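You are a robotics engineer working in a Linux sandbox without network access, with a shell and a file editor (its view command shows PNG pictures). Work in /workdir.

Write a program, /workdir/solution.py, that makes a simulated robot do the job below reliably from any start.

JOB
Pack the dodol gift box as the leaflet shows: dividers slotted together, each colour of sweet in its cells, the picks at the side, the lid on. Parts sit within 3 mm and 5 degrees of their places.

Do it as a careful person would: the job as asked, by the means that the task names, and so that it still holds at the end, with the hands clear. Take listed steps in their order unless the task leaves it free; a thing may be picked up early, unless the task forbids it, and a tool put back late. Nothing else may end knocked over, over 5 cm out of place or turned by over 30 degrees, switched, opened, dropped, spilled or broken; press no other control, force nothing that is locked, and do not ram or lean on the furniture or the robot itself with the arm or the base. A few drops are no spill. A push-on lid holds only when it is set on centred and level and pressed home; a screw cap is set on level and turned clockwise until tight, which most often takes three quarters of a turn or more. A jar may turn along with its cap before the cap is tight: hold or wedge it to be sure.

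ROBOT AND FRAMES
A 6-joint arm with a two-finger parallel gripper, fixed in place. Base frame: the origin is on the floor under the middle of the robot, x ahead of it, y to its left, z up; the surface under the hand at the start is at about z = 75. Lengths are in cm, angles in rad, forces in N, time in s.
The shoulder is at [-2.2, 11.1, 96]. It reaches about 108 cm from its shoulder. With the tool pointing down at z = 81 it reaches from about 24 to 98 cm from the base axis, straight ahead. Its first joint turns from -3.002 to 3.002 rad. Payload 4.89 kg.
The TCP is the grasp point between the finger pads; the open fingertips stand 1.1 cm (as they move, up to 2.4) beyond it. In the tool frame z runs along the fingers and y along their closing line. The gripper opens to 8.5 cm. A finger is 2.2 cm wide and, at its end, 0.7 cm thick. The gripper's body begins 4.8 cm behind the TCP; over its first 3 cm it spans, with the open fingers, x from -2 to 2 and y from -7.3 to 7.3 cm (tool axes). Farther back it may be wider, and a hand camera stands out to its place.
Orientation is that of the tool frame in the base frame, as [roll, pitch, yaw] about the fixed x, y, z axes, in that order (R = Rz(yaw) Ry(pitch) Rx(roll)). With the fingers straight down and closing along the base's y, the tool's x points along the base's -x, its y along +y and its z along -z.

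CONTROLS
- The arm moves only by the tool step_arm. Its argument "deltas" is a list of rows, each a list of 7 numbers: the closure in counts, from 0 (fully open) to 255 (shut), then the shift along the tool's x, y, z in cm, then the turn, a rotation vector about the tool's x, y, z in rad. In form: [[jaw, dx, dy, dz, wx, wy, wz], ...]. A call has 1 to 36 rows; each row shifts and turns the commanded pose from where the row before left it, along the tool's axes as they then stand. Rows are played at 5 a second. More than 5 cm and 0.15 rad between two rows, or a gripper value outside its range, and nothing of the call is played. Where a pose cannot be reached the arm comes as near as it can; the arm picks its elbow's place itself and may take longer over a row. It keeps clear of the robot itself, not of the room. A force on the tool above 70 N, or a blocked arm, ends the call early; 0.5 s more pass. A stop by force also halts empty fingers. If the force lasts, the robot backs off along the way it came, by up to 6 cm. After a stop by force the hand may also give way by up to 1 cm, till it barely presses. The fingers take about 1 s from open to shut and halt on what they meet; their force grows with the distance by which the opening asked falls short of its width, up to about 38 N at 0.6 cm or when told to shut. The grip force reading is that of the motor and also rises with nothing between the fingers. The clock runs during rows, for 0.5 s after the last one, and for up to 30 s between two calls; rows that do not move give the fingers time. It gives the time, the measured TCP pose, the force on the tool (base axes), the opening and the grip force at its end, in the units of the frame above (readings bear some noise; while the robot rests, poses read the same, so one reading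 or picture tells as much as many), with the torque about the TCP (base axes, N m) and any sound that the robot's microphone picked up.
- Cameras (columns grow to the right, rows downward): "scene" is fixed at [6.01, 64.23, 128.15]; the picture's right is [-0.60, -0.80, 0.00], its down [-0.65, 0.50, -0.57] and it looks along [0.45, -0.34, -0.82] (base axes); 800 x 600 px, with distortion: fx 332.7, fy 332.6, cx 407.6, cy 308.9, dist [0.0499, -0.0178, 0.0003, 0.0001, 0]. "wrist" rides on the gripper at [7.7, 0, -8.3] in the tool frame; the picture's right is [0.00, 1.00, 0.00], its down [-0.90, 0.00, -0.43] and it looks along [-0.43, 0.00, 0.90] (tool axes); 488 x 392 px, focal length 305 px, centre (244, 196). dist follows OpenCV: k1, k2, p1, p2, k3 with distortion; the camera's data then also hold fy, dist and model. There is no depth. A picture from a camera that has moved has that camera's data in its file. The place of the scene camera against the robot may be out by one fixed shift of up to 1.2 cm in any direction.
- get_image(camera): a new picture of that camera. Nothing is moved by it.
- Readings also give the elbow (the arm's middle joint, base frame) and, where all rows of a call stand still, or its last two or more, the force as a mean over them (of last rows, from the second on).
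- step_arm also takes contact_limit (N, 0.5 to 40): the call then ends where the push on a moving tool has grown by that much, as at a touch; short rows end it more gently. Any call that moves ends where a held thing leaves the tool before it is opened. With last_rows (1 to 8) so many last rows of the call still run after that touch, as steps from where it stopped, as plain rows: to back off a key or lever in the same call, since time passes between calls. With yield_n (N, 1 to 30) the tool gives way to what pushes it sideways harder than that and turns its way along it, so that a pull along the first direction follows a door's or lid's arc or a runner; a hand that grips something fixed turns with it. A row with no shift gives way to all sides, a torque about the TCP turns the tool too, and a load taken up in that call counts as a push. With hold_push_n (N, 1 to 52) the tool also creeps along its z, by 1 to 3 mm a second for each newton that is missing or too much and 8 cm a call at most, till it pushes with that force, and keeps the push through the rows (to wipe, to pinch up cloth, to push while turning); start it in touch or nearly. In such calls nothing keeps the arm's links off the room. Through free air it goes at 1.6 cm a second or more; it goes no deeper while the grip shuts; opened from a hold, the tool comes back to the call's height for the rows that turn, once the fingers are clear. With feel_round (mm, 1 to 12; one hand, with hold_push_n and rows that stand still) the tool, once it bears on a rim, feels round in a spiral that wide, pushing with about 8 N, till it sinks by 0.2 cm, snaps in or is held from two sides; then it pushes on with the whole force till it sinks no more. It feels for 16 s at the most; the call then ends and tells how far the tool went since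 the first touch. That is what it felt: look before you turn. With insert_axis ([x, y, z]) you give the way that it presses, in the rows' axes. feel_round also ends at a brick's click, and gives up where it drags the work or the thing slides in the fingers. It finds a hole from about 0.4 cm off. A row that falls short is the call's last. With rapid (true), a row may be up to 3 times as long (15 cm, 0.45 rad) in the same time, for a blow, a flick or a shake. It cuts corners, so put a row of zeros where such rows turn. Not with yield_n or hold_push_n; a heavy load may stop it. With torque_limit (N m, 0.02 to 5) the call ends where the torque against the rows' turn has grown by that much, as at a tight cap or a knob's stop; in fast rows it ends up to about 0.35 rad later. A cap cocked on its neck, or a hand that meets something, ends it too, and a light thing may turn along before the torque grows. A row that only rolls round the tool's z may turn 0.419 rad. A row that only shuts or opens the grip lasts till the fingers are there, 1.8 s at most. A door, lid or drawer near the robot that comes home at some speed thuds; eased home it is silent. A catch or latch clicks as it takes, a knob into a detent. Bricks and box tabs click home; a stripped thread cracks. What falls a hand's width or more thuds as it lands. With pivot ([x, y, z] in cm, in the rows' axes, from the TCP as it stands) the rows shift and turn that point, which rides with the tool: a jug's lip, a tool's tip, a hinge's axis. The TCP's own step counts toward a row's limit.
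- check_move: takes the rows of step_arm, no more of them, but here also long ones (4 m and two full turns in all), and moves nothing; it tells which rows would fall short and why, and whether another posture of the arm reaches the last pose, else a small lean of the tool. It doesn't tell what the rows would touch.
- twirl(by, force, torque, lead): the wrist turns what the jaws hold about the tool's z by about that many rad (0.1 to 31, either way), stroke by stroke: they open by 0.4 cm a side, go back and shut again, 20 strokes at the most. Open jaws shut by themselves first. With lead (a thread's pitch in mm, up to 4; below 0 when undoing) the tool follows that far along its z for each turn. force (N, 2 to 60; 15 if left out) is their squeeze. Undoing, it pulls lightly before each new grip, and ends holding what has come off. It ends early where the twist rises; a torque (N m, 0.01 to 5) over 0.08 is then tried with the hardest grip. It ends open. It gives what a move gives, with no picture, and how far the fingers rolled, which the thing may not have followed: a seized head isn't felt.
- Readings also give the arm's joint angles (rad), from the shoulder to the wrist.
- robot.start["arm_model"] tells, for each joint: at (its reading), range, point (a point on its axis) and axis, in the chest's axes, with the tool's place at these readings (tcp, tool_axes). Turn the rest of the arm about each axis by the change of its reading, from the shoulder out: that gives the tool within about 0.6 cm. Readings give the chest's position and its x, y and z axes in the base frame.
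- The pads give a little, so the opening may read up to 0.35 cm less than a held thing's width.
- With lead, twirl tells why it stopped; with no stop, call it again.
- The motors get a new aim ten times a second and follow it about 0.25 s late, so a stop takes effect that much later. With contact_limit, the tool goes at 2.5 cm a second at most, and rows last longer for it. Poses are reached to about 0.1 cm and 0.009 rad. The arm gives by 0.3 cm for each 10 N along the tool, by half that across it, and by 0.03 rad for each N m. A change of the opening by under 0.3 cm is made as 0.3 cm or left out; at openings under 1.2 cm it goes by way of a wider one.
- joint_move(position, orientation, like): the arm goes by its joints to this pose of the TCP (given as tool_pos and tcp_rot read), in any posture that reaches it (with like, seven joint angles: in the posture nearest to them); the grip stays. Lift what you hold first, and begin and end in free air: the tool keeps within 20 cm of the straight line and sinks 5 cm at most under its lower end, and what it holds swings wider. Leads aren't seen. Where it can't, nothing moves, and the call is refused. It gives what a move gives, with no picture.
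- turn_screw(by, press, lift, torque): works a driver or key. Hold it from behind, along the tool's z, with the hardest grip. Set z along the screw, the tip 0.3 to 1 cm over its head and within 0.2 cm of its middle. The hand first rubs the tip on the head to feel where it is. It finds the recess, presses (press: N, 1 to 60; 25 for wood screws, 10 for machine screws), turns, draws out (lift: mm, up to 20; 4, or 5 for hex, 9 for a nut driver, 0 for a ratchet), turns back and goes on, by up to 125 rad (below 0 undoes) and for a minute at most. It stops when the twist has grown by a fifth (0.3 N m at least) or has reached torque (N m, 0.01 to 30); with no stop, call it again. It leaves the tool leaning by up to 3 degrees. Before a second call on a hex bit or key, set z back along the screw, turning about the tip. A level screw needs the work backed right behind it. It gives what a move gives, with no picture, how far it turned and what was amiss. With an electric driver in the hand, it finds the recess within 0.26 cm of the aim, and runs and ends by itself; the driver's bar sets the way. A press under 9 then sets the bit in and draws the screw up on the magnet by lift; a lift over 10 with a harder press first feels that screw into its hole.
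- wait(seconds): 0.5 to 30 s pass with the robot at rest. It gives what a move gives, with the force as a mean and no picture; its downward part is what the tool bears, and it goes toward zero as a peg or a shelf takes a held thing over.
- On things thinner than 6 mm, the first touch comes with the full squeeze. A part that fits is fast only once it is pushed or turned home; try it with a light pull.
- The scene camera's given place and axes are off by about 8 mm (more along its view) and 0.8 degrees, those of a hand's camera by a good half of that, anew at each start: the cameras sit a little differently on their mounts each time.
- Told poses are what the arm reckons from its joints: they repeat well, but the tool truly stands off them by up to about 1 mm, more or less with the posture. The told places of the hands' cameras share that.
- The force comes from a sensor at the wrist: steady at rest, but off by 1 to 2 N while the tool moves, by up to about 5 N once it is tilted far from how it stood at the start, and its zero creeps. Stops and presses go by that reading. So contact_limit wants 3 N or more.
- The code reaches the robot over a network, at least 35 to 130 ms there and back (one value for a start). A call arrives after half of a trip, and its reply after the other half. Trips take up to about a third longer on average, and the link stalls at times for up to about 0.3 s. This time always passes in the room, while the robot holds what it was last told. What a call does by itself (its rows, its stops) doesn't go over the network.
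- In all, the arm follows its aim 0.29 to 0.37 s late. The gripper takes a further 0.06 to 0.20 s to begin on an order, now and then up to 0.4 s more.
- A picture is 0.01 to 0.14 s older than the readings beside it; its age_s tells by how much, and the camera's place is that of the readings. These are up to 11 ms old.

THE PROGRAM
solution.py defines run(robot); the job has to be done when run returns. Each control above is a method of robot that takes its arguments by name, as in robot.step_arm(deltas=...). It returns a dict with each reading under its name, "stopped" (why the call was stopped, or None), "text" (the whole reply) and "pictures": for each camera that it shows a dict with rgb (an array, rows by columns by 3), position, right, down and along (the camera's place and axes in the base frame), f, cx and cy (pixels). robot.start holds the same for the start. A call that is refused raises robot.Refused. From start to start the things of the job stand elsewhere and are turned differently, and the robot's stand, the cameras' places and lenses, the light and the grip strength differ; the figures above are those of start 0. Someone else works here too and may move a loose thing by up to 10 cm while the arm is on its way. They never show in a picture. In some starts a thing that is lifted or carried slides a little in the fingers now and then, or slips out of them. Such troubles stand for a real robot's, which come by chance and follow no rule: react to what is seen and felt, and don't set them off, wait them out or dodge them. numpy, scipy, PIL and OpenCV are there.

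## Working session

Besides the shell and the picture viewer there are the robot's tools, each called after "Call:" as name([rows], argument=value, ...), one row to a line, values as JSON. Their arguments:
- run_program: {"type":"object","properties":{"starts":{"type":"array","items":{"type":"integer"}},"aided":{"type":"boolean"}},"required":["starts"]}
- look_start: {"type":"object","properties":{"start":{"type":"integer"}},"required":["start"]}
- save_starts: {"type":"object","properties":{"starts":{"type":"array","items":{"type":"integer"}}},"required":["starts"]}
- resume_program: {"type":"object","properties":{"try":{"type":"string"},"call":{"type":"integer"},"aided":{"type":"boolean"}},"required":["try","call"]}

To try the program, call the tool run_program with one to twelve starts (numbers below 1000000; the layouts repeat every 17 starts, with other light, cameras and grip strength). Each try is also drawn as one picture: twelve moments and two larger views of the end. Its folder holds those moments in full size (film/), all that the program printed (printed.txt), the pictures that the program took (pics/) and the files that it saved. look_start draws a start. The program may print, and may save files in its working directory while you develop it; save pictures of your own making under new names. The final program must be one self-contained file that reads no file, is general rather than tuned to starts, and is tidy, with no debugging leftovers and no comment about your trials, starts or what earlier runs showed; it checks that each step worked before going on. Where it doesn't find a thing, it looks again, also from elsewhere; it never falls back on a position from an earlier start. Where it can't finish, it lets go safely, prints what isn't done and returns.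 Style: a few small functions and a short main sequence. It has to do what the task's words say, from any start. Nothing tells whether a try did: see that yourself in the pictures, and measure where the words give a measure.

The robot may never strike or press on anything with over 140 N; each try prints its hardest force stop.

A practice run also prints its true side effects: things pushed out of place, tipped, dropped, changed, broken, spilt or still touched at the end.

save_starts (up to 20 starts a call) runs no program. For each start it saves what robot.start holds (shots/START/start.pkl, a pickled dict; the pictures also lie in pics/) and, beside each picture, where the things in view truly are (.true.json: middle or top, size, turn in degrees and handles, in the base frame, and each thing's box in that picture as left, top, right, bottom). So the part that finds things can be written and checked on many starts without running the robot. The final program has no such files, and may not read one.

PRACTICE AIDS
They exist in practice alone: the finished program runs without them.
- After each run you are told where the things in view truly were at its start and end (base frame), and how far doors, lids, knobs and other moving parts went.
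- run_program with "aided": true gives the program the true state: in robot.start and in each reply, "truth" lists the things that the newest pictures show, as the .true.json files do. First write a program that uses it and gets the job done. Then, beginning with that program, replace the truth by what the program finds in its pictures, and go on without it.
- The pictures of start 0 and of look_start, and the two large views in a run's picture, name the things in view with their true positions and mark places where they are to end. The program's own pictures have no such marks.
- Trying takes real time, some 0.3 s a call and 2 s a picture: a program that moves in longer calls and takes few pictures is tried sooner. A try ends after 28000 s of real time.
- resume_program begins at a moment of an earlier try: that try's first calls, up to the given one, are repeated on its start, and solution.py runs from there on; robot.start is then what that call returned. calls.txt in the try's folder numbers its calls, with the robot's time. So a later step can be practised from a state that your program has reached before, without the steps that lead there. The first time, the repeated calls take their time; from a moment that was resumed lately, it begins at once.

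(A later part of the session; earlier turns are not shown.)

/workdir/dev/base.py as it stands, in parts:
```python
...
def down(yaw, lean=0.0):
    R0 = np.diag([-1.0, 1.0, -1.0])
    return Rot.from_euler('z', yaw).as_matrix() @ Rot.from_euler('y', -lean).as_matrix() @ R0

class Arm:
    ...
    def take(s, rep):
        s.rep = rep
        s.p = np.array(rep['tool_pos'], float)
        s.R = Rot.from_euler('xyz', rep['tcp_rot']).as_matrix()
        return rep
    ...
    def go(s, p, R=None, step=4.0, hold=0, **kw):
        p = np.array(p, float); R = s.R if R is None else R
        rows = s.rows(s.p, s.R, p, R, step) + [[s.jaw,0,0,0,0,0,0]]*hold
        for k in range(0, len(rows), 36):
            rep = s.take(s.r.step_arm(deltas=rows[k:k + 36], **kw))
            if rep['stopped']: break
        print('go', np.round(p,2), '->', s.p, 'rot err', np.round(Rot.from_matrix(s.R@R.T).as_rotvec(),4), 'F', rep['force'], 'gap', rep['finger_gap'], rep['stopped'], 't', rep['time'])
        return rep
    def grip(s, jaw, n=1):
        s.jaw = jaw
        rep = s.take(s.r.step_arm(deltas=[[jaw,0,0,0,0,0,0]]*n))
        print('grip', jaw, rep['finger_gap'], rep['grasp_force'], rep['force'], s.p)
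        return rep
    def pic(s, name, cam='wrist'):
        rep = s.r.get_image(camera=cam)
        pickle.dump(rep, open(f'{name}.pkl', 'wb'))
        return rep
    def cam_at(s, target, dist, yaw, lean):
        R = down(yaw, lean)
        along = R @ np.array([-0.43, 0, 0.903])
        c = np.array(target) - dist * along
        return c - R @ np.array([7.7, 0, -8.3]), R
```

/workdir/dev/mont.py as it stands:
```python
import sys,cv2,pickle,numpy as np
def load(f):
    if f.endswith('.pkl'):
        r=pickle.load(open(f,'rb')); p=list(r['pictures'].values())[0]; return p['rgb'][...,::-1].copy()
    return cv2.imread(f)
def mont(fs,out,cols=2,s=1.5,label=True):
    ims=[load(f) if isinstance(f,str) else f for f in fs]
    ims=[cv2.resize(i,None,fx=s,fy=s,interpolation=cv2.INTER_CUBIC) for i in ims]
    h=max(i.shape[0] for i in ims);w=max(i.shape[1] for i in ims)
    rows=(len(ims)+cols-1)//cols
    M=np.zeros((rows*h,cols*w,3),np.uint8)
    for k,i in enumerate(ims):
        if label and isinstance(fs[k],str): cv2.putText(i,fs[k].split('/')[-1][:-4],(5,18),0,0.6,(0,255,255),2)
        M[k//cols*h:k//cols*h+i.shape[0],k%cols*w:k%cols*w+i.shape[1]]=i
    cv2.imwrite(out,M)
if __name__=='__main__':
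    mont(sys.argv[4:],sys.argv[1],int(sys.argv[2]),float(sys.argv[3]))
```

View /workdir/v.png

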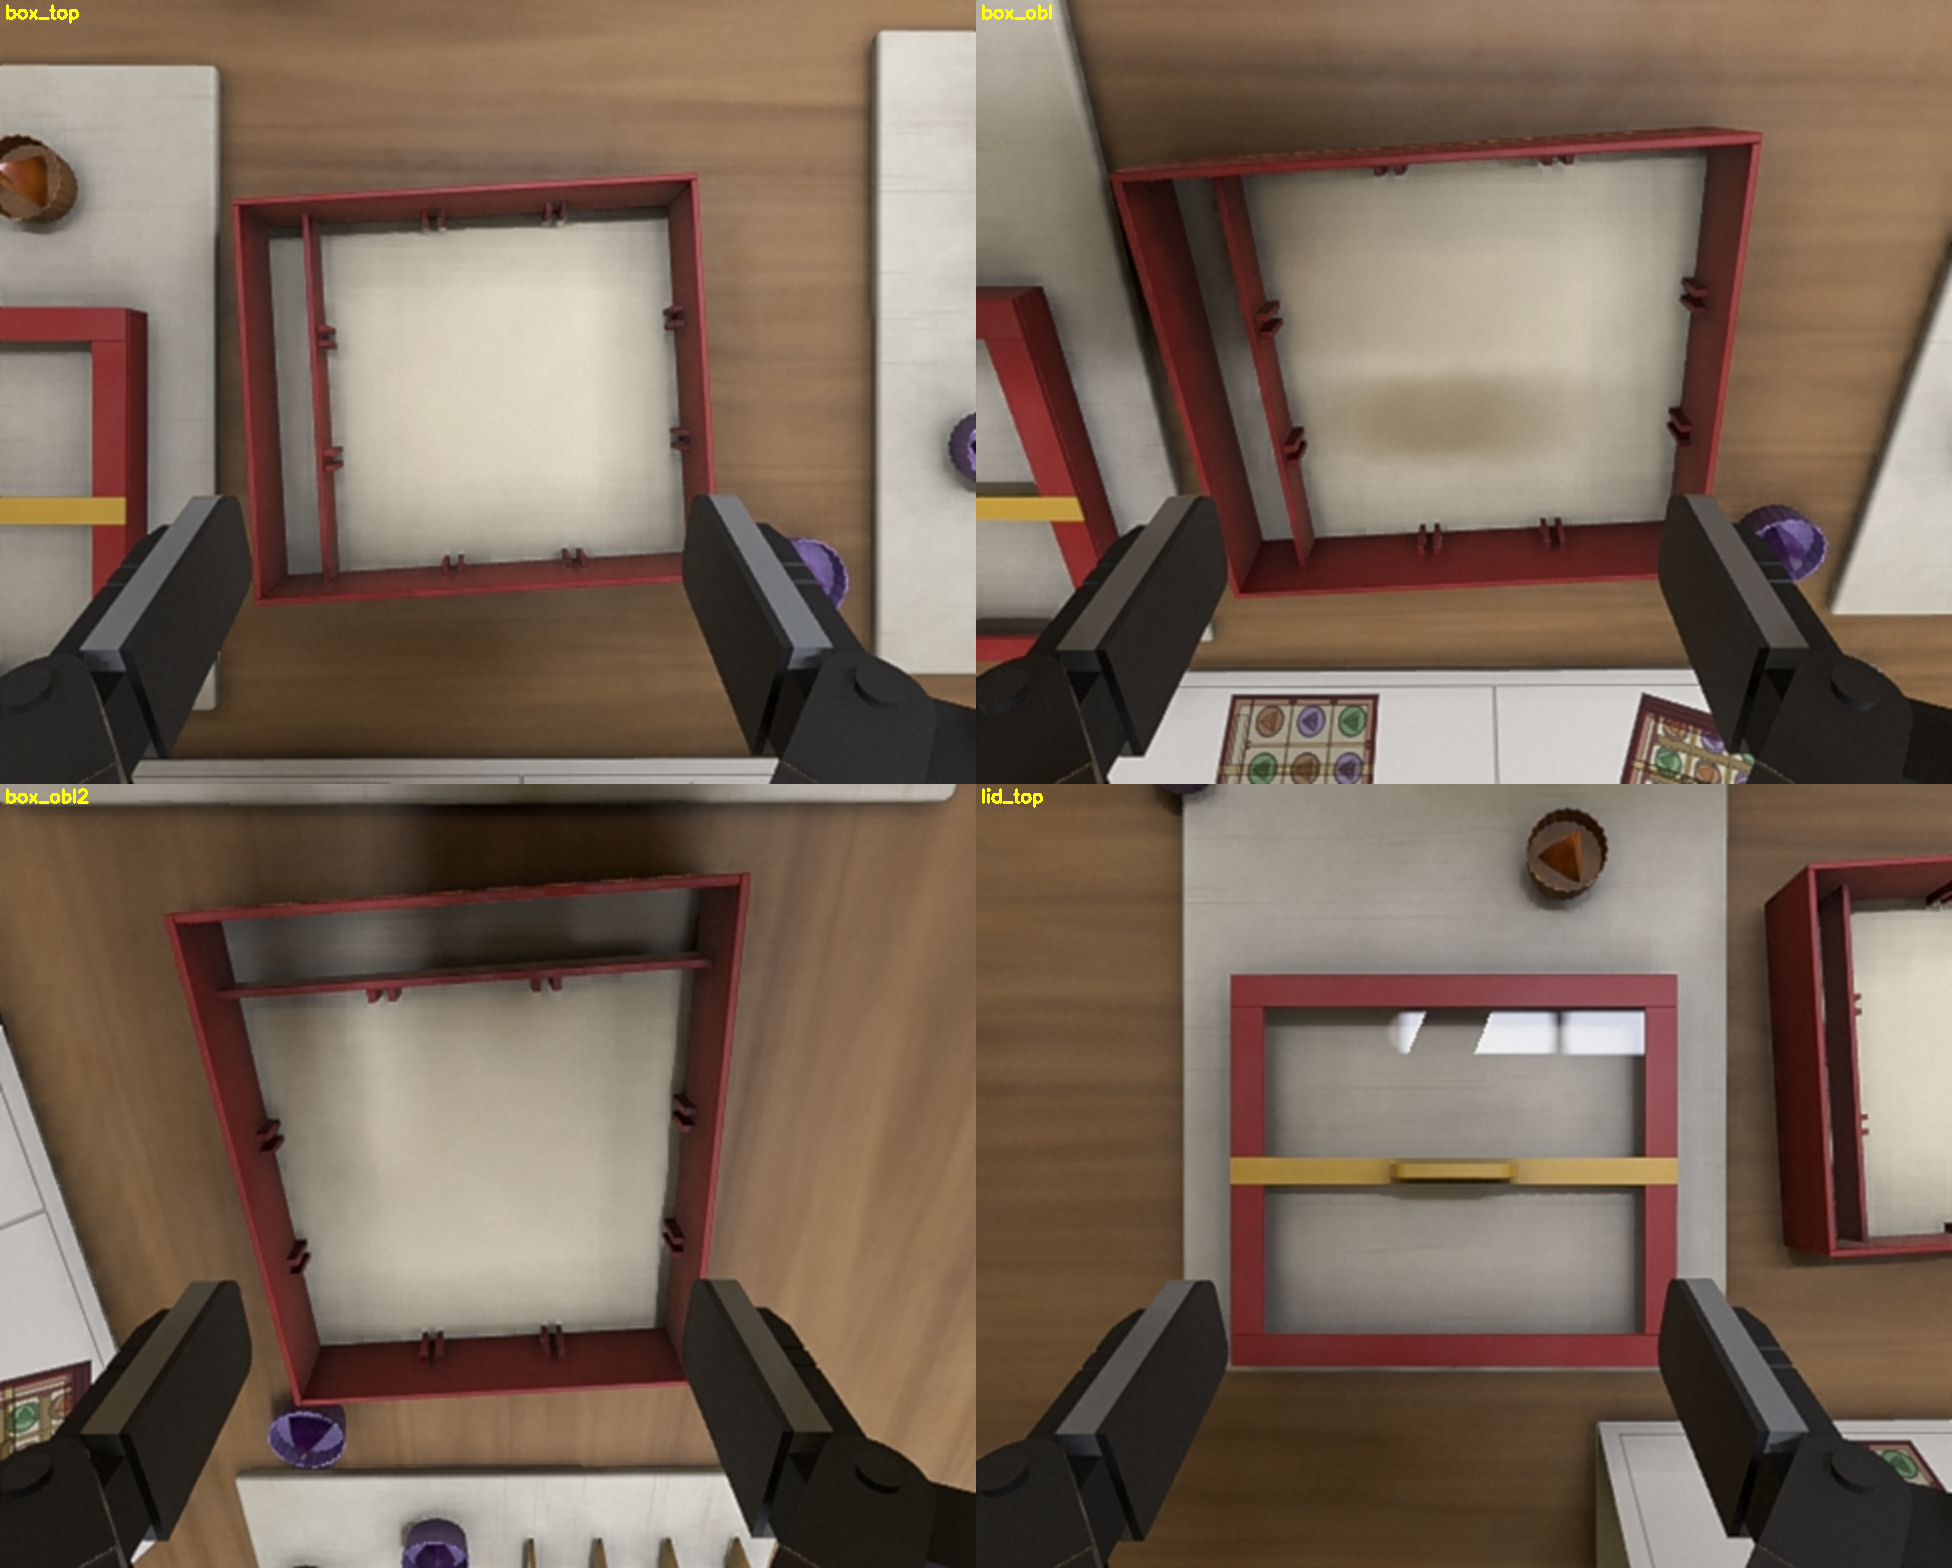

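View /workdir/v2.png

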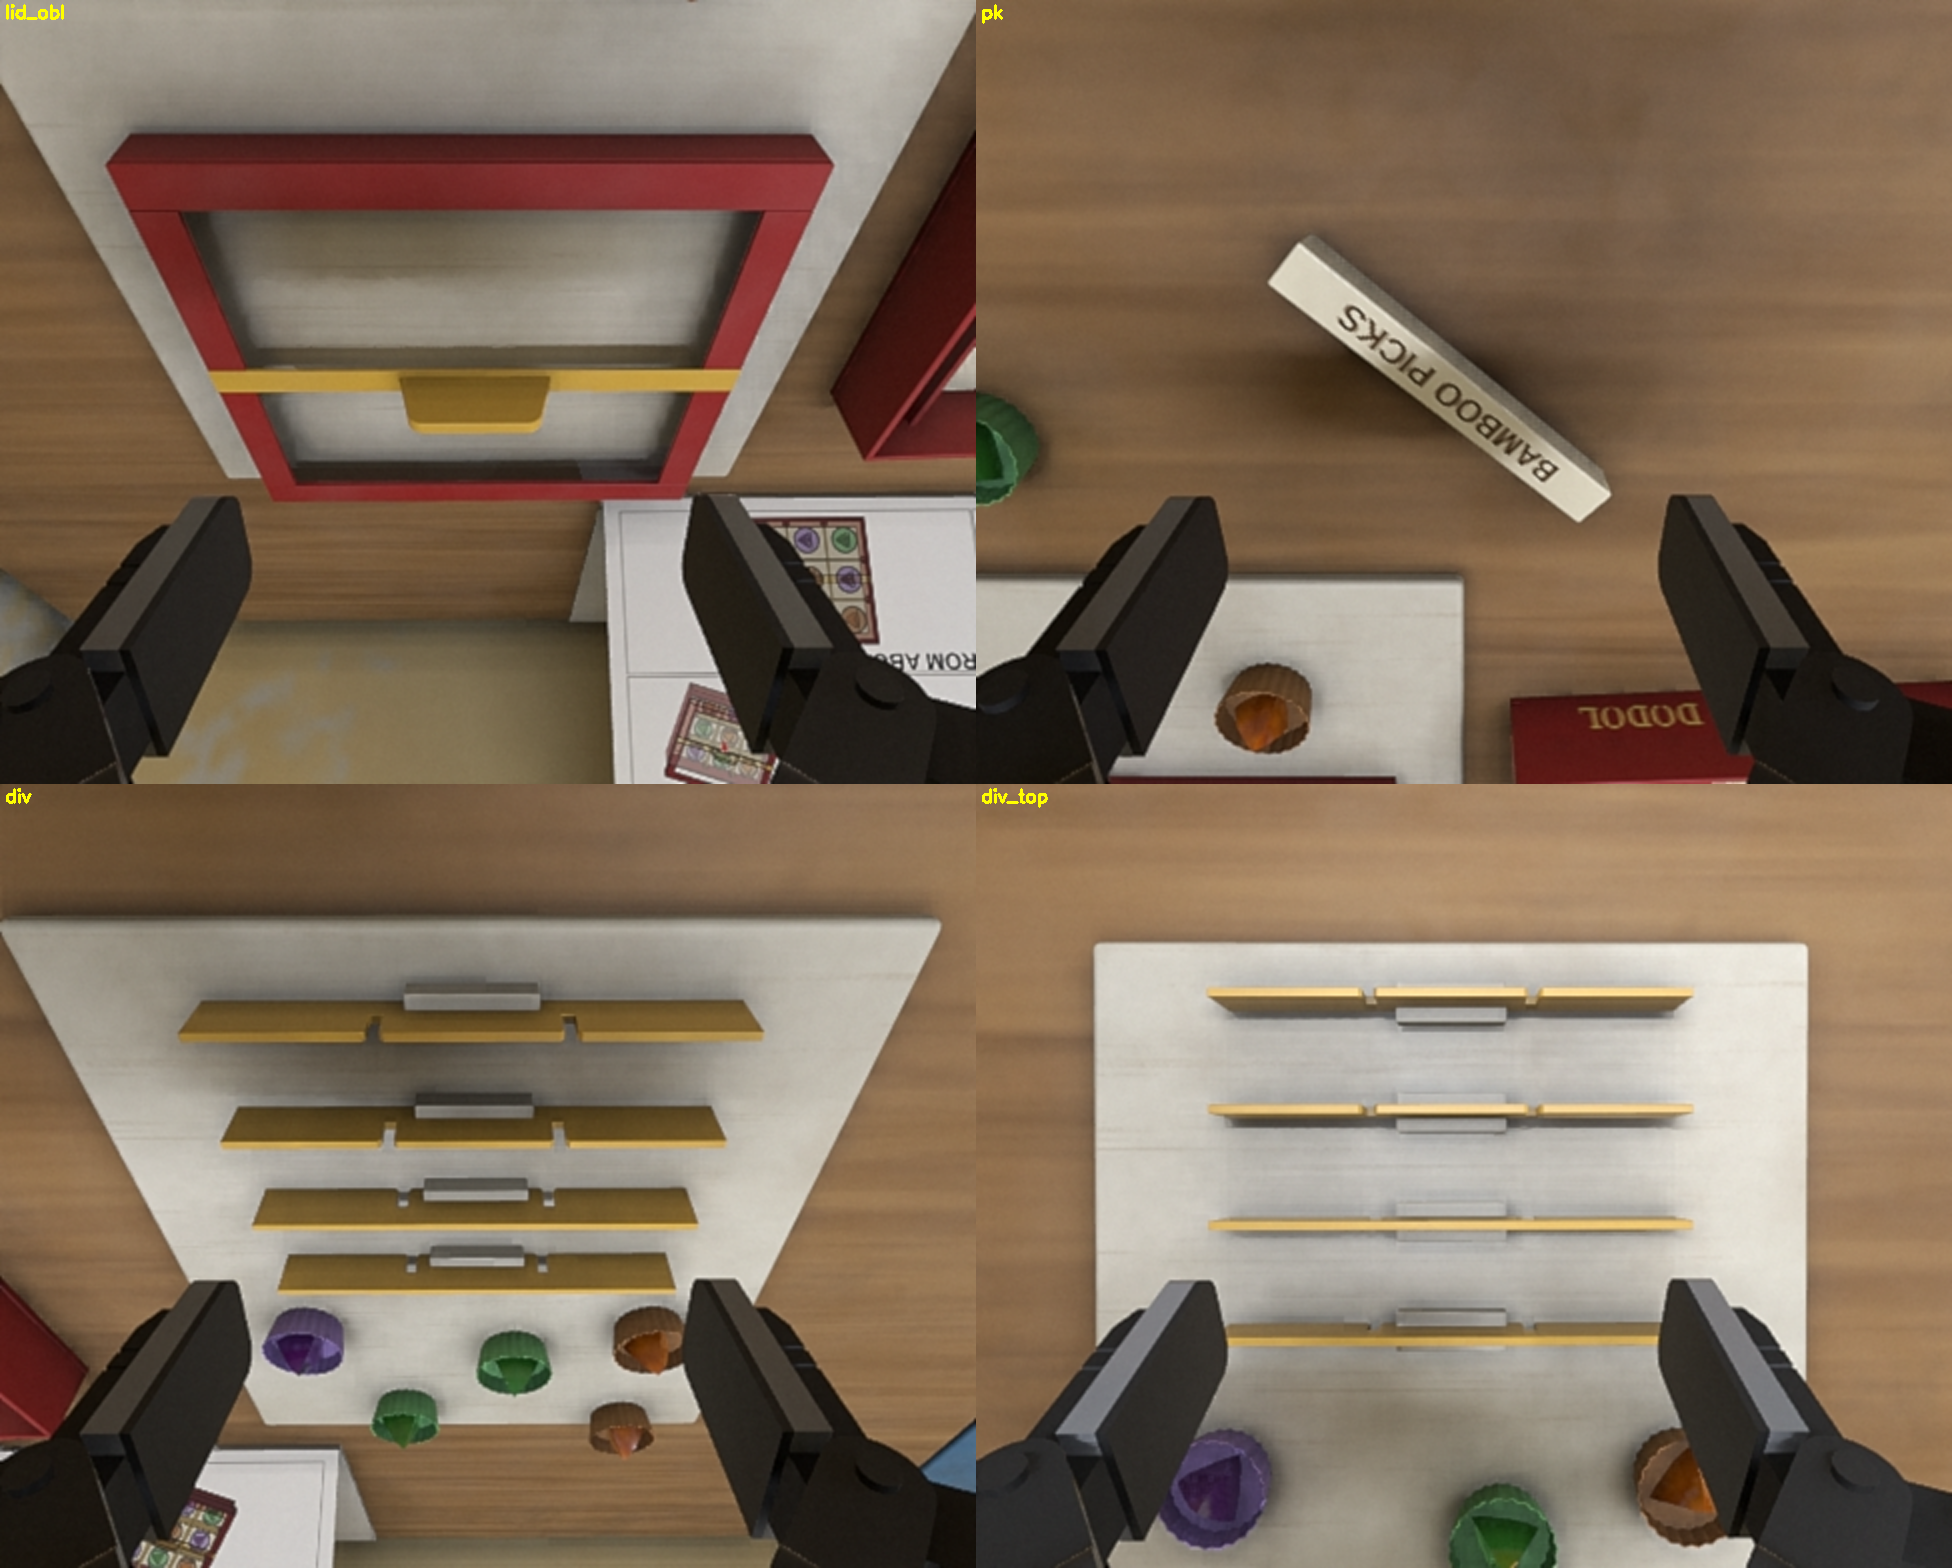

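View /workdir/v3.png

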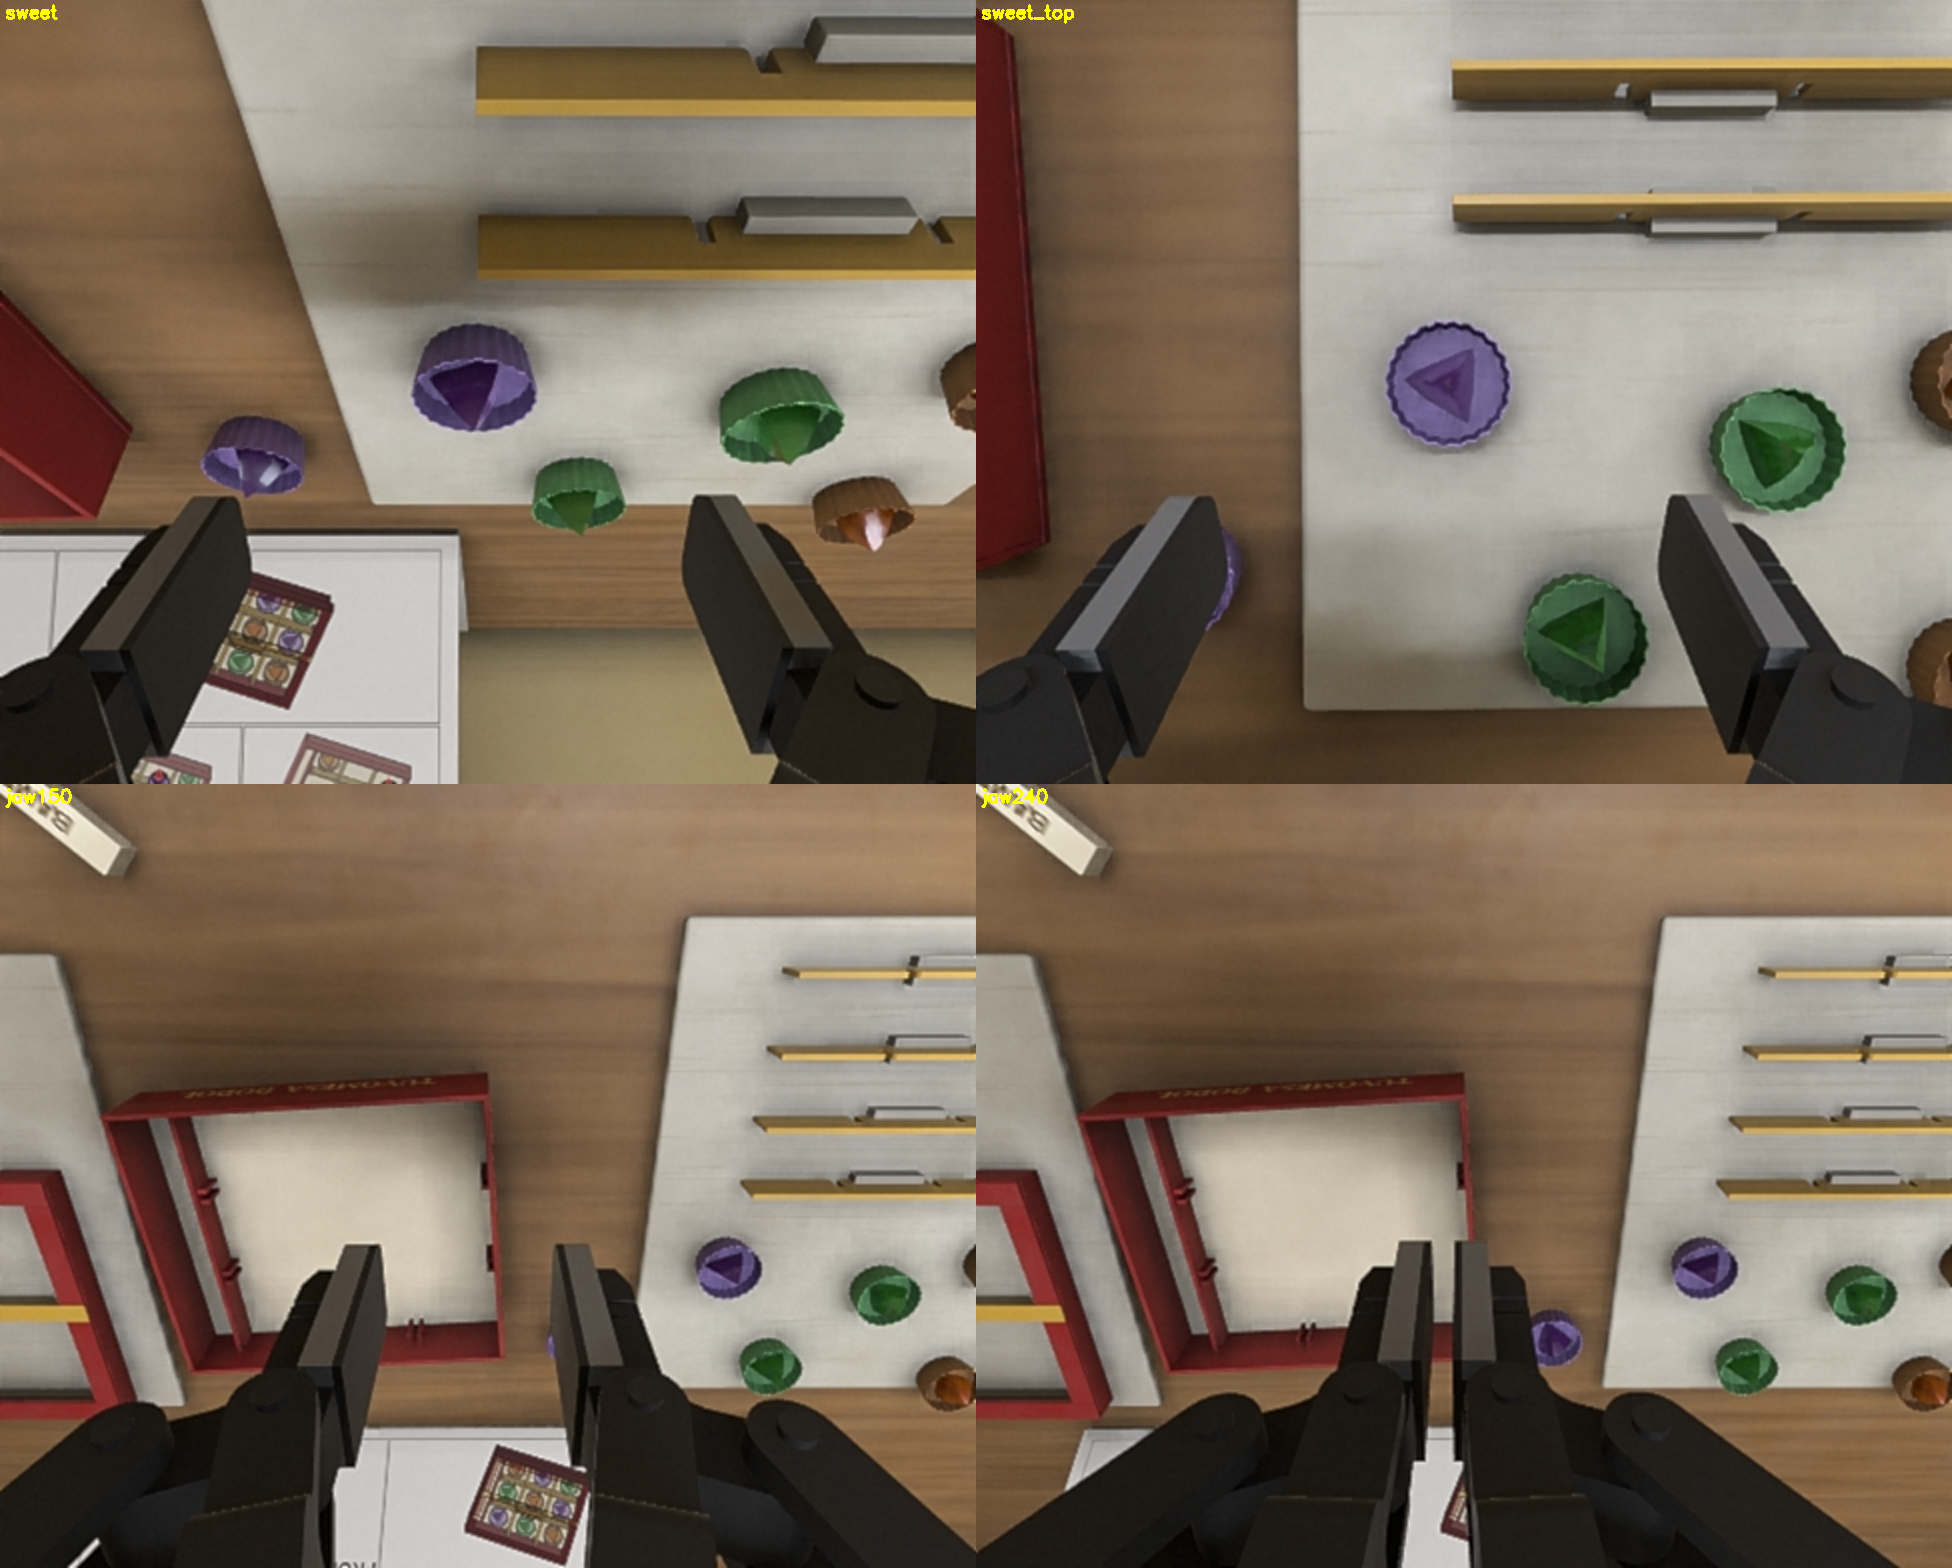

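```bash
cd /workdir; cat > dev/x2.py <<'E'
def run(robot):
    a = Arm(robot)
    box=np.array([61.3,11,77]); lid=np.array([66.7,-15,77.9])
    def show(tag):
        print(tag, a.p, a.rep['tcp_rot'], a.rep['joint angles'], a.rep['force'], a.rep['time'])
    a.go([45, 20, 90], down(0)); show('a')
    for i in range(3):
        a.take(robot.step_arm(deltas=[[0,0,0,0,0,0,0]])); show('zero')
    for i in range(4):
        a.go([45,20,90], down(0))
    for i in range(6):
        a.take(robot.step_arm(deltas=[[0,0.02,0,0,0,0,0]])); show('dx .02')
    for i in range(6):
        a.take(robot.step_arm(deltas=[[0,0,0,0,0,0,0.002]])); show('wz .002')
    for i in range(6):
        a.take(robot.step_arm(deltas=[[0,0,0,0.5,0,0,0]])); show('dz .5')
    for i in range(4):
        a.take(robot.step_arm(deltas=[[0,0,0,(-1)**(i+1)*3,0,0,0]])); show('dz 3')
    for j in (0, 70, 110, 140, 175, 205, 225, 250):
        a.grip(j)
        a.go([45,20,78.2], down(0))
        a.go([45,20,75.5], down(0), step=0.1, contact_limit=3); print(a.rep['text'] if j==0 else '')
        a.take(robot.wait(seconds=0.5)); show('touch')
        a.go([45,20,79], down(0))
    a.grip(0)
    a.go([50,12,95], down(0))
    for k,yaw in enumerate((-2.4,-1.5,-0.7,0,0.8,1.62,2.4)):
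        a.go(*a.cam_at(box, 27, yaw, -0.25)); a.pic(f'cal{k}')
    a.go([55,12,95], down(0))
    for k,(t,yaw,lean,d) in enumerate((([69.5,12,76.5],0,0.2,17),([69.5,12,76.5],0,-0.2,17),([61.5,20.5,76.5],1.62,0.2,17),([61.5,3.5,76.5],-1.52,0.2,17),([61.5,3.5,76.5],-1.52,-0.4,16))):
        a.go(*a.cam_at(t, d, yaw, lean)); a.pic(f'rib{k}')
    a.go([45,0,95], down(0))
    a.go([35,-18,95], down(0))
    a.go(*a.cam_at([51.7,-9.7,77], 21, 0, 0.75)); a.pic('sw0')
    a.go(*a.cam_at([51.7,-9.7,77], 17, 0, 0.0)); a.pic('sw1')
    a.go(*a.cam_at([51.7,-9.7,77], 16, 0, -0.444)); a.pic('sw2')
    a.go([45,0,95], down(0))
    a.go([35,43,95], down(0))
    a.go(*a.cam_at([46.5,43.7,77], 21, 0, 0.7)); a.pic('dv0')
    a.go(*a.cam_at([46.5,43.7,77], 16, 0, 0.0)); a.pic('dv1')
    a.go(*a.cam_at([46.5,43.7,77], 15, 0, -0.444)); a.pic('dv2')
    a.go([45,40,95], down(0))
    for x,y in ((83.2,65.7),(88.7,45.4)):
        for lean in (0,0.3,0.45,0.6):
            yaw=np.arctan2(y,x-6)
            R=down(yaw,lean); p=np.array([x,y,78.5])
            w=Rot.from_matrix(a.R.T@R).as_rotvec()
            r=robot.check_move(deltas=[[0,*map(float,a.R.T@(p-a.p)),*map(float,w)]])
            print(x,y,lean,r)
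E
cat dev/base.py dev/x2.py > solution.py
```

```text
(no output)
```

Call:
run_program(starts=[0])

```text
start 0: the program ran to its end; ended at 155 s after 122 calls; force stops 0; side effects: none; picture: runs/004_start0/film.png
truly, at the start (base frame, cm): red gift box middle [61.3, 11.0, 77.0], turned -87.0 degrees; slotted card divider middle [46.5, 43.7, 76.8], turned -90.0 degrees; slotted card divider middle [50.5, 43.7, 76.8], turned -90.0 degrees; slotted card divider middle [54.5, 43.7, 76.8], turned -90.0 degrees; slotted card divider middle [58.5, 43.7, 76.8], turned -90.0 degrees; brown soursop sweet middle [73.6, 52.1, 77.3], turned -19.0 degrees; brown soursop sweet middle [64.0, 52.2, 77.3], turned 51.0 degrees; brown soursop sweet middle [51.7, -9.7, 77.3], turned -90.0 degrees; green pandan sweet middle [72.0, 39.4, 77.3], turned 148.0 degrees; green pandan sweet middle [66.1, 45.5, 77.3], turned -10.0 degrees; green pandan sweet middle [39.5, -18.3, 76.5], turned 147.0 degrees; purple yam sweet middle [70.2, 26.3, 76.5], turned -41.0 degrees; purple yam sweet middle [64.0, 35.2, 77.3], turned 145.0 degrees; purple yam sweet middle [46.5, -28.3, 77.3], turned 148.0 degrees; bamboo pick packet middle [37.3, -1.8, 75.8], turned -132.0 degrees; window lid middle [66.7, -15.0, 77.9], turned -90.0 degrees
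truly, at the end (base frame, cm): red gift box middle [61.3, 11.0, 77.0], turned -87.0 degrees; slotted card divider middle [46.5, 43.7, 76.8], turned -90.0 degrees; slotted card divider middle [50.5, 43.7, 76.8], turned -90.0 degrees; slotted card divider middle [54.5, 43.7, 76.8], turned -90.0 degrees; slotted card divider middle [58.5, 43.7, 76.8], turned -90.0 degrees; brown soursop sweet middle [73.6, 52.1, 77.3], turned -19.0 degrees; brown soursop sweet middle [64.0, 52.2, 77.3], turned 51.0 degrees; brown soursop sweet middle [51.7, -9.7, 77.3], turned -90.0 degrees; green pandan sweet middle [72.0, 39.4, 77.3], turned 148.0 degrees; green pandan sweet middle [66.1, 45.5, 77.3], turned -10.0 degrees; green pandan sweet middle [39.5, -18.3, 76.5], turned 147.0 degrees; purple yam sweet middle [70.2, 26.3, 76.5], turned -41.0 degrees; purple yam sweet middle [64.0, 35.2, 77.3], turned 145.0 degrees; purple yam sweet middle [46.5, -28.3, 77.3], turned 148.0 degrees; bamboo pick packet middle [37.3, -1.8, 75.8], turned -132.0 degrees; window lid middle [66.7, -15.0, 77.9], turned -90.0 degrees
rr [-0.0066  0.002   0.0036] F [-0.2, -0.9, -0.5] gap 8.51 None t 143.0
go [35. 43. 95.] -> [35.19 43.06 95.23] rot err [ 0.0036  0.002  -0.0066] F [0.6, -0.4, -0.4] gap 8.51 None t 146.3
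go [38.61 43.7  84.3 ] -> [38.67 43.71 84.39] rot err [ 0.0027 -0.001   0.0029] F [-0.1, -1.2, -1.9] gap 8.51 None t 148.4
go [47.32 43.7  83.15] -> [47.39 43.7  83.13] rot err [-0.0016  0.     -0.0016] F [-1.2, 0.1, 0.1] gap 8.51 None t 150.5
go [49.88 43.7  81.2 ] -> [49.86 43.68 81.26] rot err [ 0.0014 -0.003   0.0009] F [-0.7, -0.1, -0.3] gap 8.51 None t 152.2
go [45. 40. 95.] -> [44.93 39.94 94.94] rot err [ 0.0016 -0.005  -0.0004] F [-0.7, -0.6, -0.3] gap 8.51 None t 153.9
83.2 65.7 0 {'stopped': None, 'text': 'would fall short: row 1 (row 1: joint 3 at its end (1 is at the shoulder); short by 9.9 cm and 0.14 rad; no clear posture reaches the last pose from here)', 'would fall short': 'row 1 (row 1: joint 3 at its end (1 is at the shoulder); short by 9.9 cm and 0.14 rad; no clear posture reaches the last pose from here)', 'pictures': {}}
83.2 65.7 0.3 {'stopped': None, 'text': 'would fall short: row 1 (row 1: joint 3 at its end (1 is at the shoulder); short by 2.6 cm and 0.035 rad; no clear posture reaches the last pose from here)', 'would fall short': 'row 1 (row 1: joint 3 at its end (1 is at the shoulder); short by 2.6 cm and 0.035 rad; no clear posture reaches the last pose from here)', 'pictures': {}}
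83.2 65.7 0.45 {'stopped': None, 'text': 'every row is in reach', 'every row is in reach': '', 'pictures': {}}
83.2 65.7 0.6 {'stopped': None, 'text': 'every row is in reach', 'every row is in reach': '', 'pictures': {}}
88.7 45.4 0 {'stopped': None, 'text': 'would fall short: row 1 (row 1: joint 3 at its end (1 is at the shoulder); short by 2.3 cm and 0.017 rad; no clear posture reaches the last pose from here; it does with the tool turned by [0.506, -0.14, 0.0] rad about the base axes)', 'would fall short': 'row 1 (row 1: joint 3 at its end (1 is at the shoulder); short by 2.3 cm and 0.017 rad; no clear posture reaches the last pose from here; it does with the tool turned by [0.506, -0.14, 0.0] rad about the base axes)', 'pictures': {}}
88.7 45.4 0.3 {'stopped': None, 'text': 'every row is in reach', 'every row is in reach': '', 'pictures': {}}
88.7 45.4 0.45 {'stopped': None, 'text': 'every row is in reach', 'every row is in reach': '', 'pictures': {}}
88.7 45.4 0.6 {'stopped': None, 'text': 'every row is in reach', 'every row is in reach': '', 'pictures': {}}
```

```bash
cd /workdir/runs/004_start0; head -100 printed.txt | cut -c1-150 | grep -v -E "^go \[45.  20.  (78.2|79)|^go \[45. 20. 79|^$|chest|elbow"; python3 /workdir/dev/mont.py /workdir/v.png 3 1.35 rib0.pkl rib2.pkl rib3.pkl rib4.pkl sw0.pkl sw1.pkl dv0.pkl dv1.pkl dv2.pkl
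```

```text
go [45. 20. 90.] -> [45.01 19.9  89.95] rot err [0.0046 0.002  0.0016] F [0.4, -0.9, -0.2] gap 8.51 None t 2.1
a [45.01 19.9  89.95] [3.137, -0.002, -3.14] [0.159, 0.023, 0.0, 2.218, 2.241, 1.566, 0.157] [0.4, -0.9, -0.2] 2.1
zero [45.01 19.95 89.98] [3.14, 0.0, -3.14] [0.162, 0.023, 0.0, 2.217, 2.241, 1.569, 0.161] [0.2, -0.2, -0.3] 3.2
zero [45.01 19.95 89.98] [3.14, 0.0, -3.14] [0.161, 0.023, 0.0, 2.217, 2.241, 1.569, 0.161] [-0.1, -0.3, -0.5] 4.2
zero [45.01 19.95 89.98] [3.14, 0.0, -3.14] [0.161, 0.023, 0.0, 2.217, 2.241, 1.569, 0.161] [0.0, -0.1, -0.3] 5.2
go [45. 20. 90.] -> [45.01 19.95 89.98] rot err [0.0016 0.     0.0016] F [0.3, -0.6, -0.5] gap 8.51 None t 6.1
go [45. 20. 90.] -> [45.   20.1  89.99] rot err [0.0016 0.     0.0016] F [-0.1, -0.7, -0.6] gap 8.51 None t 7.1
go [45. 20. 90.] -> [45.   19.95 90.08] rot err [-0.0056  0.005  -0.0066] F [-0.5, -0.6, -0.3] gap 8.51 None t 8.0
go [45. 20. 90.] -> [45.01 19.95 89.97] rot err [0.0016 0.     0.0016] F [-0.5, -0.9, 0.0] gap 8.51 None t 9.0
dx .02 [44.93 20.02 89.96] [3.14, 0.0, -3.14] [0.164, 0.021, 0.0, 2.218, 2.241, 1.569, 0.162] [-0.4, -0.8, 0.0] 9.9
dx .02 [44.93 20.02 89.96] [3.14, 0.0, -3.14] [0.164, 0.021, 0.0, 2.218, 2.241, 1.569, 0.162] [-0.4, -0.9, -0.2] 10.9
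dx .02 [44.93 20.02 89.96] [3.14, 0.0, -3.14] [0.164, 0.021, 0.0, 2.218, 2.241, 1.569, 0.162] [-0.3, -0.6, 0.0] 11.8
dx .02 [44.93 20.02 89.96] [3.14, 0.0, -3.14] [0.164, 0.021, 0.0, 2.218, 2.241, 1.569, 0.162] [-0.1, -1.0, 0.0] 12.8
dx .02 [44.93 20.02 89.96] [3.14, 0.0, -3.14] [0.164, 0.021, 0.0, 2.218, 2.241, 1.569, 0.162] [0.0, -0.8, 0.1] 13.7
dx .02 [44.93 20.02 89.96] [3.14, 0.0, -3.14] [0.164, 0.021, 0.0, 2.218, 2.241, 1.569, 0.162] [-0.1, -0.8, -0.3] 14.7
wz .002 [44.93 20.02 89.96] [3.14, 0.0, -3.14] [0.164, 0.021, 0.0, 2.218, 2.241, 1.569, 0.162] [-0.1, -0.8, 0.0] 15.6
wz .002 [44.93 20.02 89.96] [3.14, 0.0, -3.14] [0.164, 0.021, 0.0, 2.218, 2.241, 1.569, 0.162] [-0.2, -0.8, -0.2] 16.6
wz .002 [44.93 20.02 89.96] [3.14, 0.0, -3.14] [0.164, 0.021, 0.0, 2.218, 2.241, 1.569, 0.162] [-0.3, -0.9, -0.1] 17.5
wz .002 [44.93 20.02 89.96] [3.14, 0.0, 3.135] [0.164, 0.021, 0.0, 2.218, 2.241, 1.569, 0.171] [0.2, -0.2, 0.0] 18.5
wz .002 [44.93 20.02 89.96] [3.14, 0.0, 3.135] [0.164, 0.021, 0.0, 2.218, 2.241, 1.569, 0.171] [0.1, -0.2, -0.1] 19.4
wz .002 [44.93 20.02 89.96] [3.14, 0.0, 3.135] [0.164, 0.021, 0.0, 2.218, 2.241, 1.569, 0.171] [-0.1, -0.3, 0.2] 20.4
dz .5 [44.93 20.01 89.43] [3.14, 0.0, 3.135] [0.164, 0.031, 0.0, 2.225, 2.257, 1.569, 0.171] [1.3, -0.3, -0.6] 21.3
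dz .5 [44.96 20.02 88.92] [3.14, 0.0, 3.135] [0.164, 0.042, 0.0, 2.232, 2.274, 1.569, 0.171] [-0.2, -0.3, -0.4] 22.3
dz .5 [44.92 20.02 88.49] [3.14, 0.0, 3.135] [0.162, 0.051, 0.0, 2.238, 2.288, 1.569, 0.171] [-0.3, -0.1, -0.2] 23.2
dz .5 [44.93 20.02 87.97] [3.14, 0.0, 3.135] [0.164, 0.059, 0.0, 2.244, 2.304, 1.569, 0.171] [-0.5, -1.5, -0.5] 24.2
dz .5 [44.92 20.01 87.46] [3.14, 0.0, 3.135] [0.164, 0.072, 0.0, 2.251, 2.321, 1.569, 0.171] [0.3, -0.5, -0.3] 25.1
dz .5 [44.94 20.01 86.94] [3.14, 0.0, 3.135] [0.164, 0.082, 0.0, 2.257, 2.339, 1.569, 0.171] [0.0, -1.1, 0.2] 26.1
dz 3 [44.89 20.   89.9 ] [3.14, 0.002, 3.135] [0.162, 0.019, 0.0, 2.222, 2.244, 1.569, 0.171] [0.3, -0.7, -0.6] 27.0
dz 3 [44.89 20.01 86.98] [3.14, 0.003, 3.135] [0.162, 0.079, 0.0, 2.26, 2.342, 1.569, 0.171] [0.3, -1.0, -0.4] 27.9
dz 3 [44.84 20.   89.94] [3.14, 0.005, 3.135] [0.162, 0.017, 0.0, 2.225, 2.248, 1.569, 0.171] [0.8, -0.7, -0.1] 28.9
dz 3 [44.91 20.02 86.92] [3.14, 0.003, 3.135] [0.162, 0.079, 0.0, 2.26, 2.344, 1.569, 0.171] [-0.6, -1.0, 0.3] 29.9
grip 0 8.51 0.0 [-0.6, -1.2, 0.4] [44.89 20.01 86.93]
go [45.  20.  75.5] -> [45.01 19.97 76.1 ] rot err [-0.0036  0.002   0.0016] F [-0.2, -1.5, -0.6] gap 8.51 stopped in row 24: the force on the tool ch
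time: 37.5
tool_pos: [45.01, 19.97, 76.1]
tcp_rot: [-3.138, -0.002, -3.14]
force: [-0.2, -1.5, -0.6]
wrist_torque: [0.2, -0.02, -0.01]
finger_gap: 8.51
grasp_force: 0.1
joint angles: [0.164, 0.361, 0.0, 2.339, 2.698, 1.574, 0.162]
joints allow a turn about the tool's z of: [2.793, -3.142]
stopped in row 24: the force on the tool changed by as much as was asked; the commanded pose now lies on the row's line, as far along as the tool got
touch [45.02 19.98 76.1 ] [-3.138, -0.002, -3.14] [0.164, 0.361, 0.0, 2.337, 2.697, 1.574, 0.164] [-0.5, -1.3, -0.6] 38.6
grip 70 6.24 0.0 [0.3, -0.5, -0.4] [44.94 20.06 78.96]
go [45.  20.  75.5] -> [45.01 19.97 76.85] rot err [-0.0036  0.002   0.0016] F [1.1, -1.0, 0.3] gap 6.24 stopped in row 16: the force on the tool chan
touch [45.02 19.97 76.85] [-3.138, -0.002, -3.14] [0.164, 0.34, 0.0, 2.335, 2.672, 1.574, 0.164] [0.8, -0.6, 0.3] 47.2
grip 110 4.83 0.1 [0.5, -0.6, -1.0] [44.99 19.97 78.96]
go [45.  20.  75.5] -> [45.03 19.97 77.15] rot err [-0.0036  0.002   0.0016] F [0.4, -0.7, -0.4] gap 4.83 stopped in row 14: the force on the tool cha
touch [45.04 19.98 77.14] [-3.138, -0.002, -3.14] [0.164, 0.332, 0.0, 2.334, 2.663, 1.574, 0.164] [0.6, -0.9, -0.3] 55.1
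grip 140 3.84 0.1 [0.7, -0.2, -0.3] [45.   19.98 78.99]
go [45.  20.  75.5] -> [44.97 20.04 77.27] rot err [-0.0036 -0.      0.0006] F [-0.4, -0.7, -0.7] gap 3.84 stopped in row 11: the force on the tool ch
touch [44.97 20.04 77.26] [-3.138, 0.0, -3.141] [0.166, 0.326, 0.0, 2.334, 2.66, 1.574, 0.164] [-0.6, -0.7, -0.7] 62.3
grip 175 2.62 0.1 [-0.2, -0.3, -0.7] [45.04 19.95 78.98]
go [45.  20.  75.5] -> [45.02 20.01 77.39] rot err [-0.0036 -0.      0.0006] F [0.3, -0.6, -0.2] gap 2.62 stopped in row 10: the force on the tool cha
touch [45.02 20.01 77.39] [-3.138, 0.0, -3.141] [0.166, 0.325, 0.0, 2.332, 2.655, 1.574, 0.164] [0.3, -0.7, 0.0] 69.5
grip 205 1.63 0.0 [0.6, -0.3, -0.1] [44.98 20.02 78.99]
go [45.  20.  75.5] -> [45.   19.98 77.42] rot err [-0.0036  0.002   0.0004] F [0.6, -0.1, -0.4] gap 1.63 stopped in row 10: the force on the tool cha
touch [45.   19.98 77.42] [-3.138, -0.002, 3.142] [0.164, 0.323, 0.0, 2.334, 2.653, 1.574, 0.162] [0.8, -0.2, -0.3] 76.3
grip 225 1.02 0.0 [0.2, -0.3, -0.7] [44.94 19.97 79.  ]
go [45.  20.  75.5] -> [45.03 20.06 77.45] rot err [-0.0036  0.002  -0.0006] F [0.5, -0.3, 0.2] gap 1.02 stopped in row 10: the force on the tool chan
touch [45.03 20.06 77.45] [-3.138, -0.002, 3.141] [0.166, 0.323, 0.0, 2.33, 2.651, 1.573, 0.164] [0.7, -0.2, 0.3] 83.1
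grip 250 0.06 0.0 [0.4, -0.5, -0.6] [45.01 19.87 79.02]
go [45.  20.  75.5] -> [45.01 20.06 77.41] rot err [-0.0016  0.003   0.0086] F [0.9, -0.7, 0.4] gap 0.06 stopped in row 10: the force on the tool chan
touch [45.01 20.06 77.4 ] [-3.14, -0.003, -3.133] [0.166, 0.325, 0.0, 2.33, 2.651, 1.573, 0.155] [0.9, -1.0, 0.4] 90.2
grip 0 8.51 0.1 [0.6, -1.0, -0.7] [44.98 20.05 78.97]
go [50. 12. 95.] -> [49.97 11.93 95.09] rot err [ 0.0016  0.002  -0.0016] F [-0.3, -0.7, -0.5] gap 8.51 None t 94.8
go [61.16 10.87 93.55] -> [61.17 10.96 93.5 ] rot err [-0.0088 -0.0027 -0.0017] F [-0.2, -0.5, -0.4] gap 8.51 None t 99.2
go [61.31 10.81 93.55] -> [61.36 10.84 93.57] rot err [0.006  0.     0.0043] F [0.4, -0.7, -1.1] gap 8.51 None t 101.5
go [61.45 10.88 93.55] -> [61.43 10.84 93.58] rot err [-0.0035  0.0043 -0.0032] F [-0.3, -0.7, -0.6] gap 8.51 None t 103.6
go [61.49 11.   93.55] -> [61.5  11.01 93.57] rot err [0.0015 0.     0.0032] F [0.4, -0.5, 0.1] gap 8.51 None t 105.7
go [61.43 11.14 93.55] -> [61.46 11.08 93.58] rot err [-0.0004 -0.0004  0.0007] F [0.2, -0.8, -0.1] gap 8.51 None t 107.8
go [61.29 11.19 93.55] -> [61.31 11.26 93.55] rot err [ 0.0021 -0.0014 -0.003 ] F [0.3, -1.0, -0.1] gap 8.51 None t 109.9
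go [61.16 11.13 93.55] -> [61.13 11.12 93.54] rot err [-0.0018  0.0003 -0.0008] F [0.5, 0.1, -0.5] gap 8.51 None t 112.0
```

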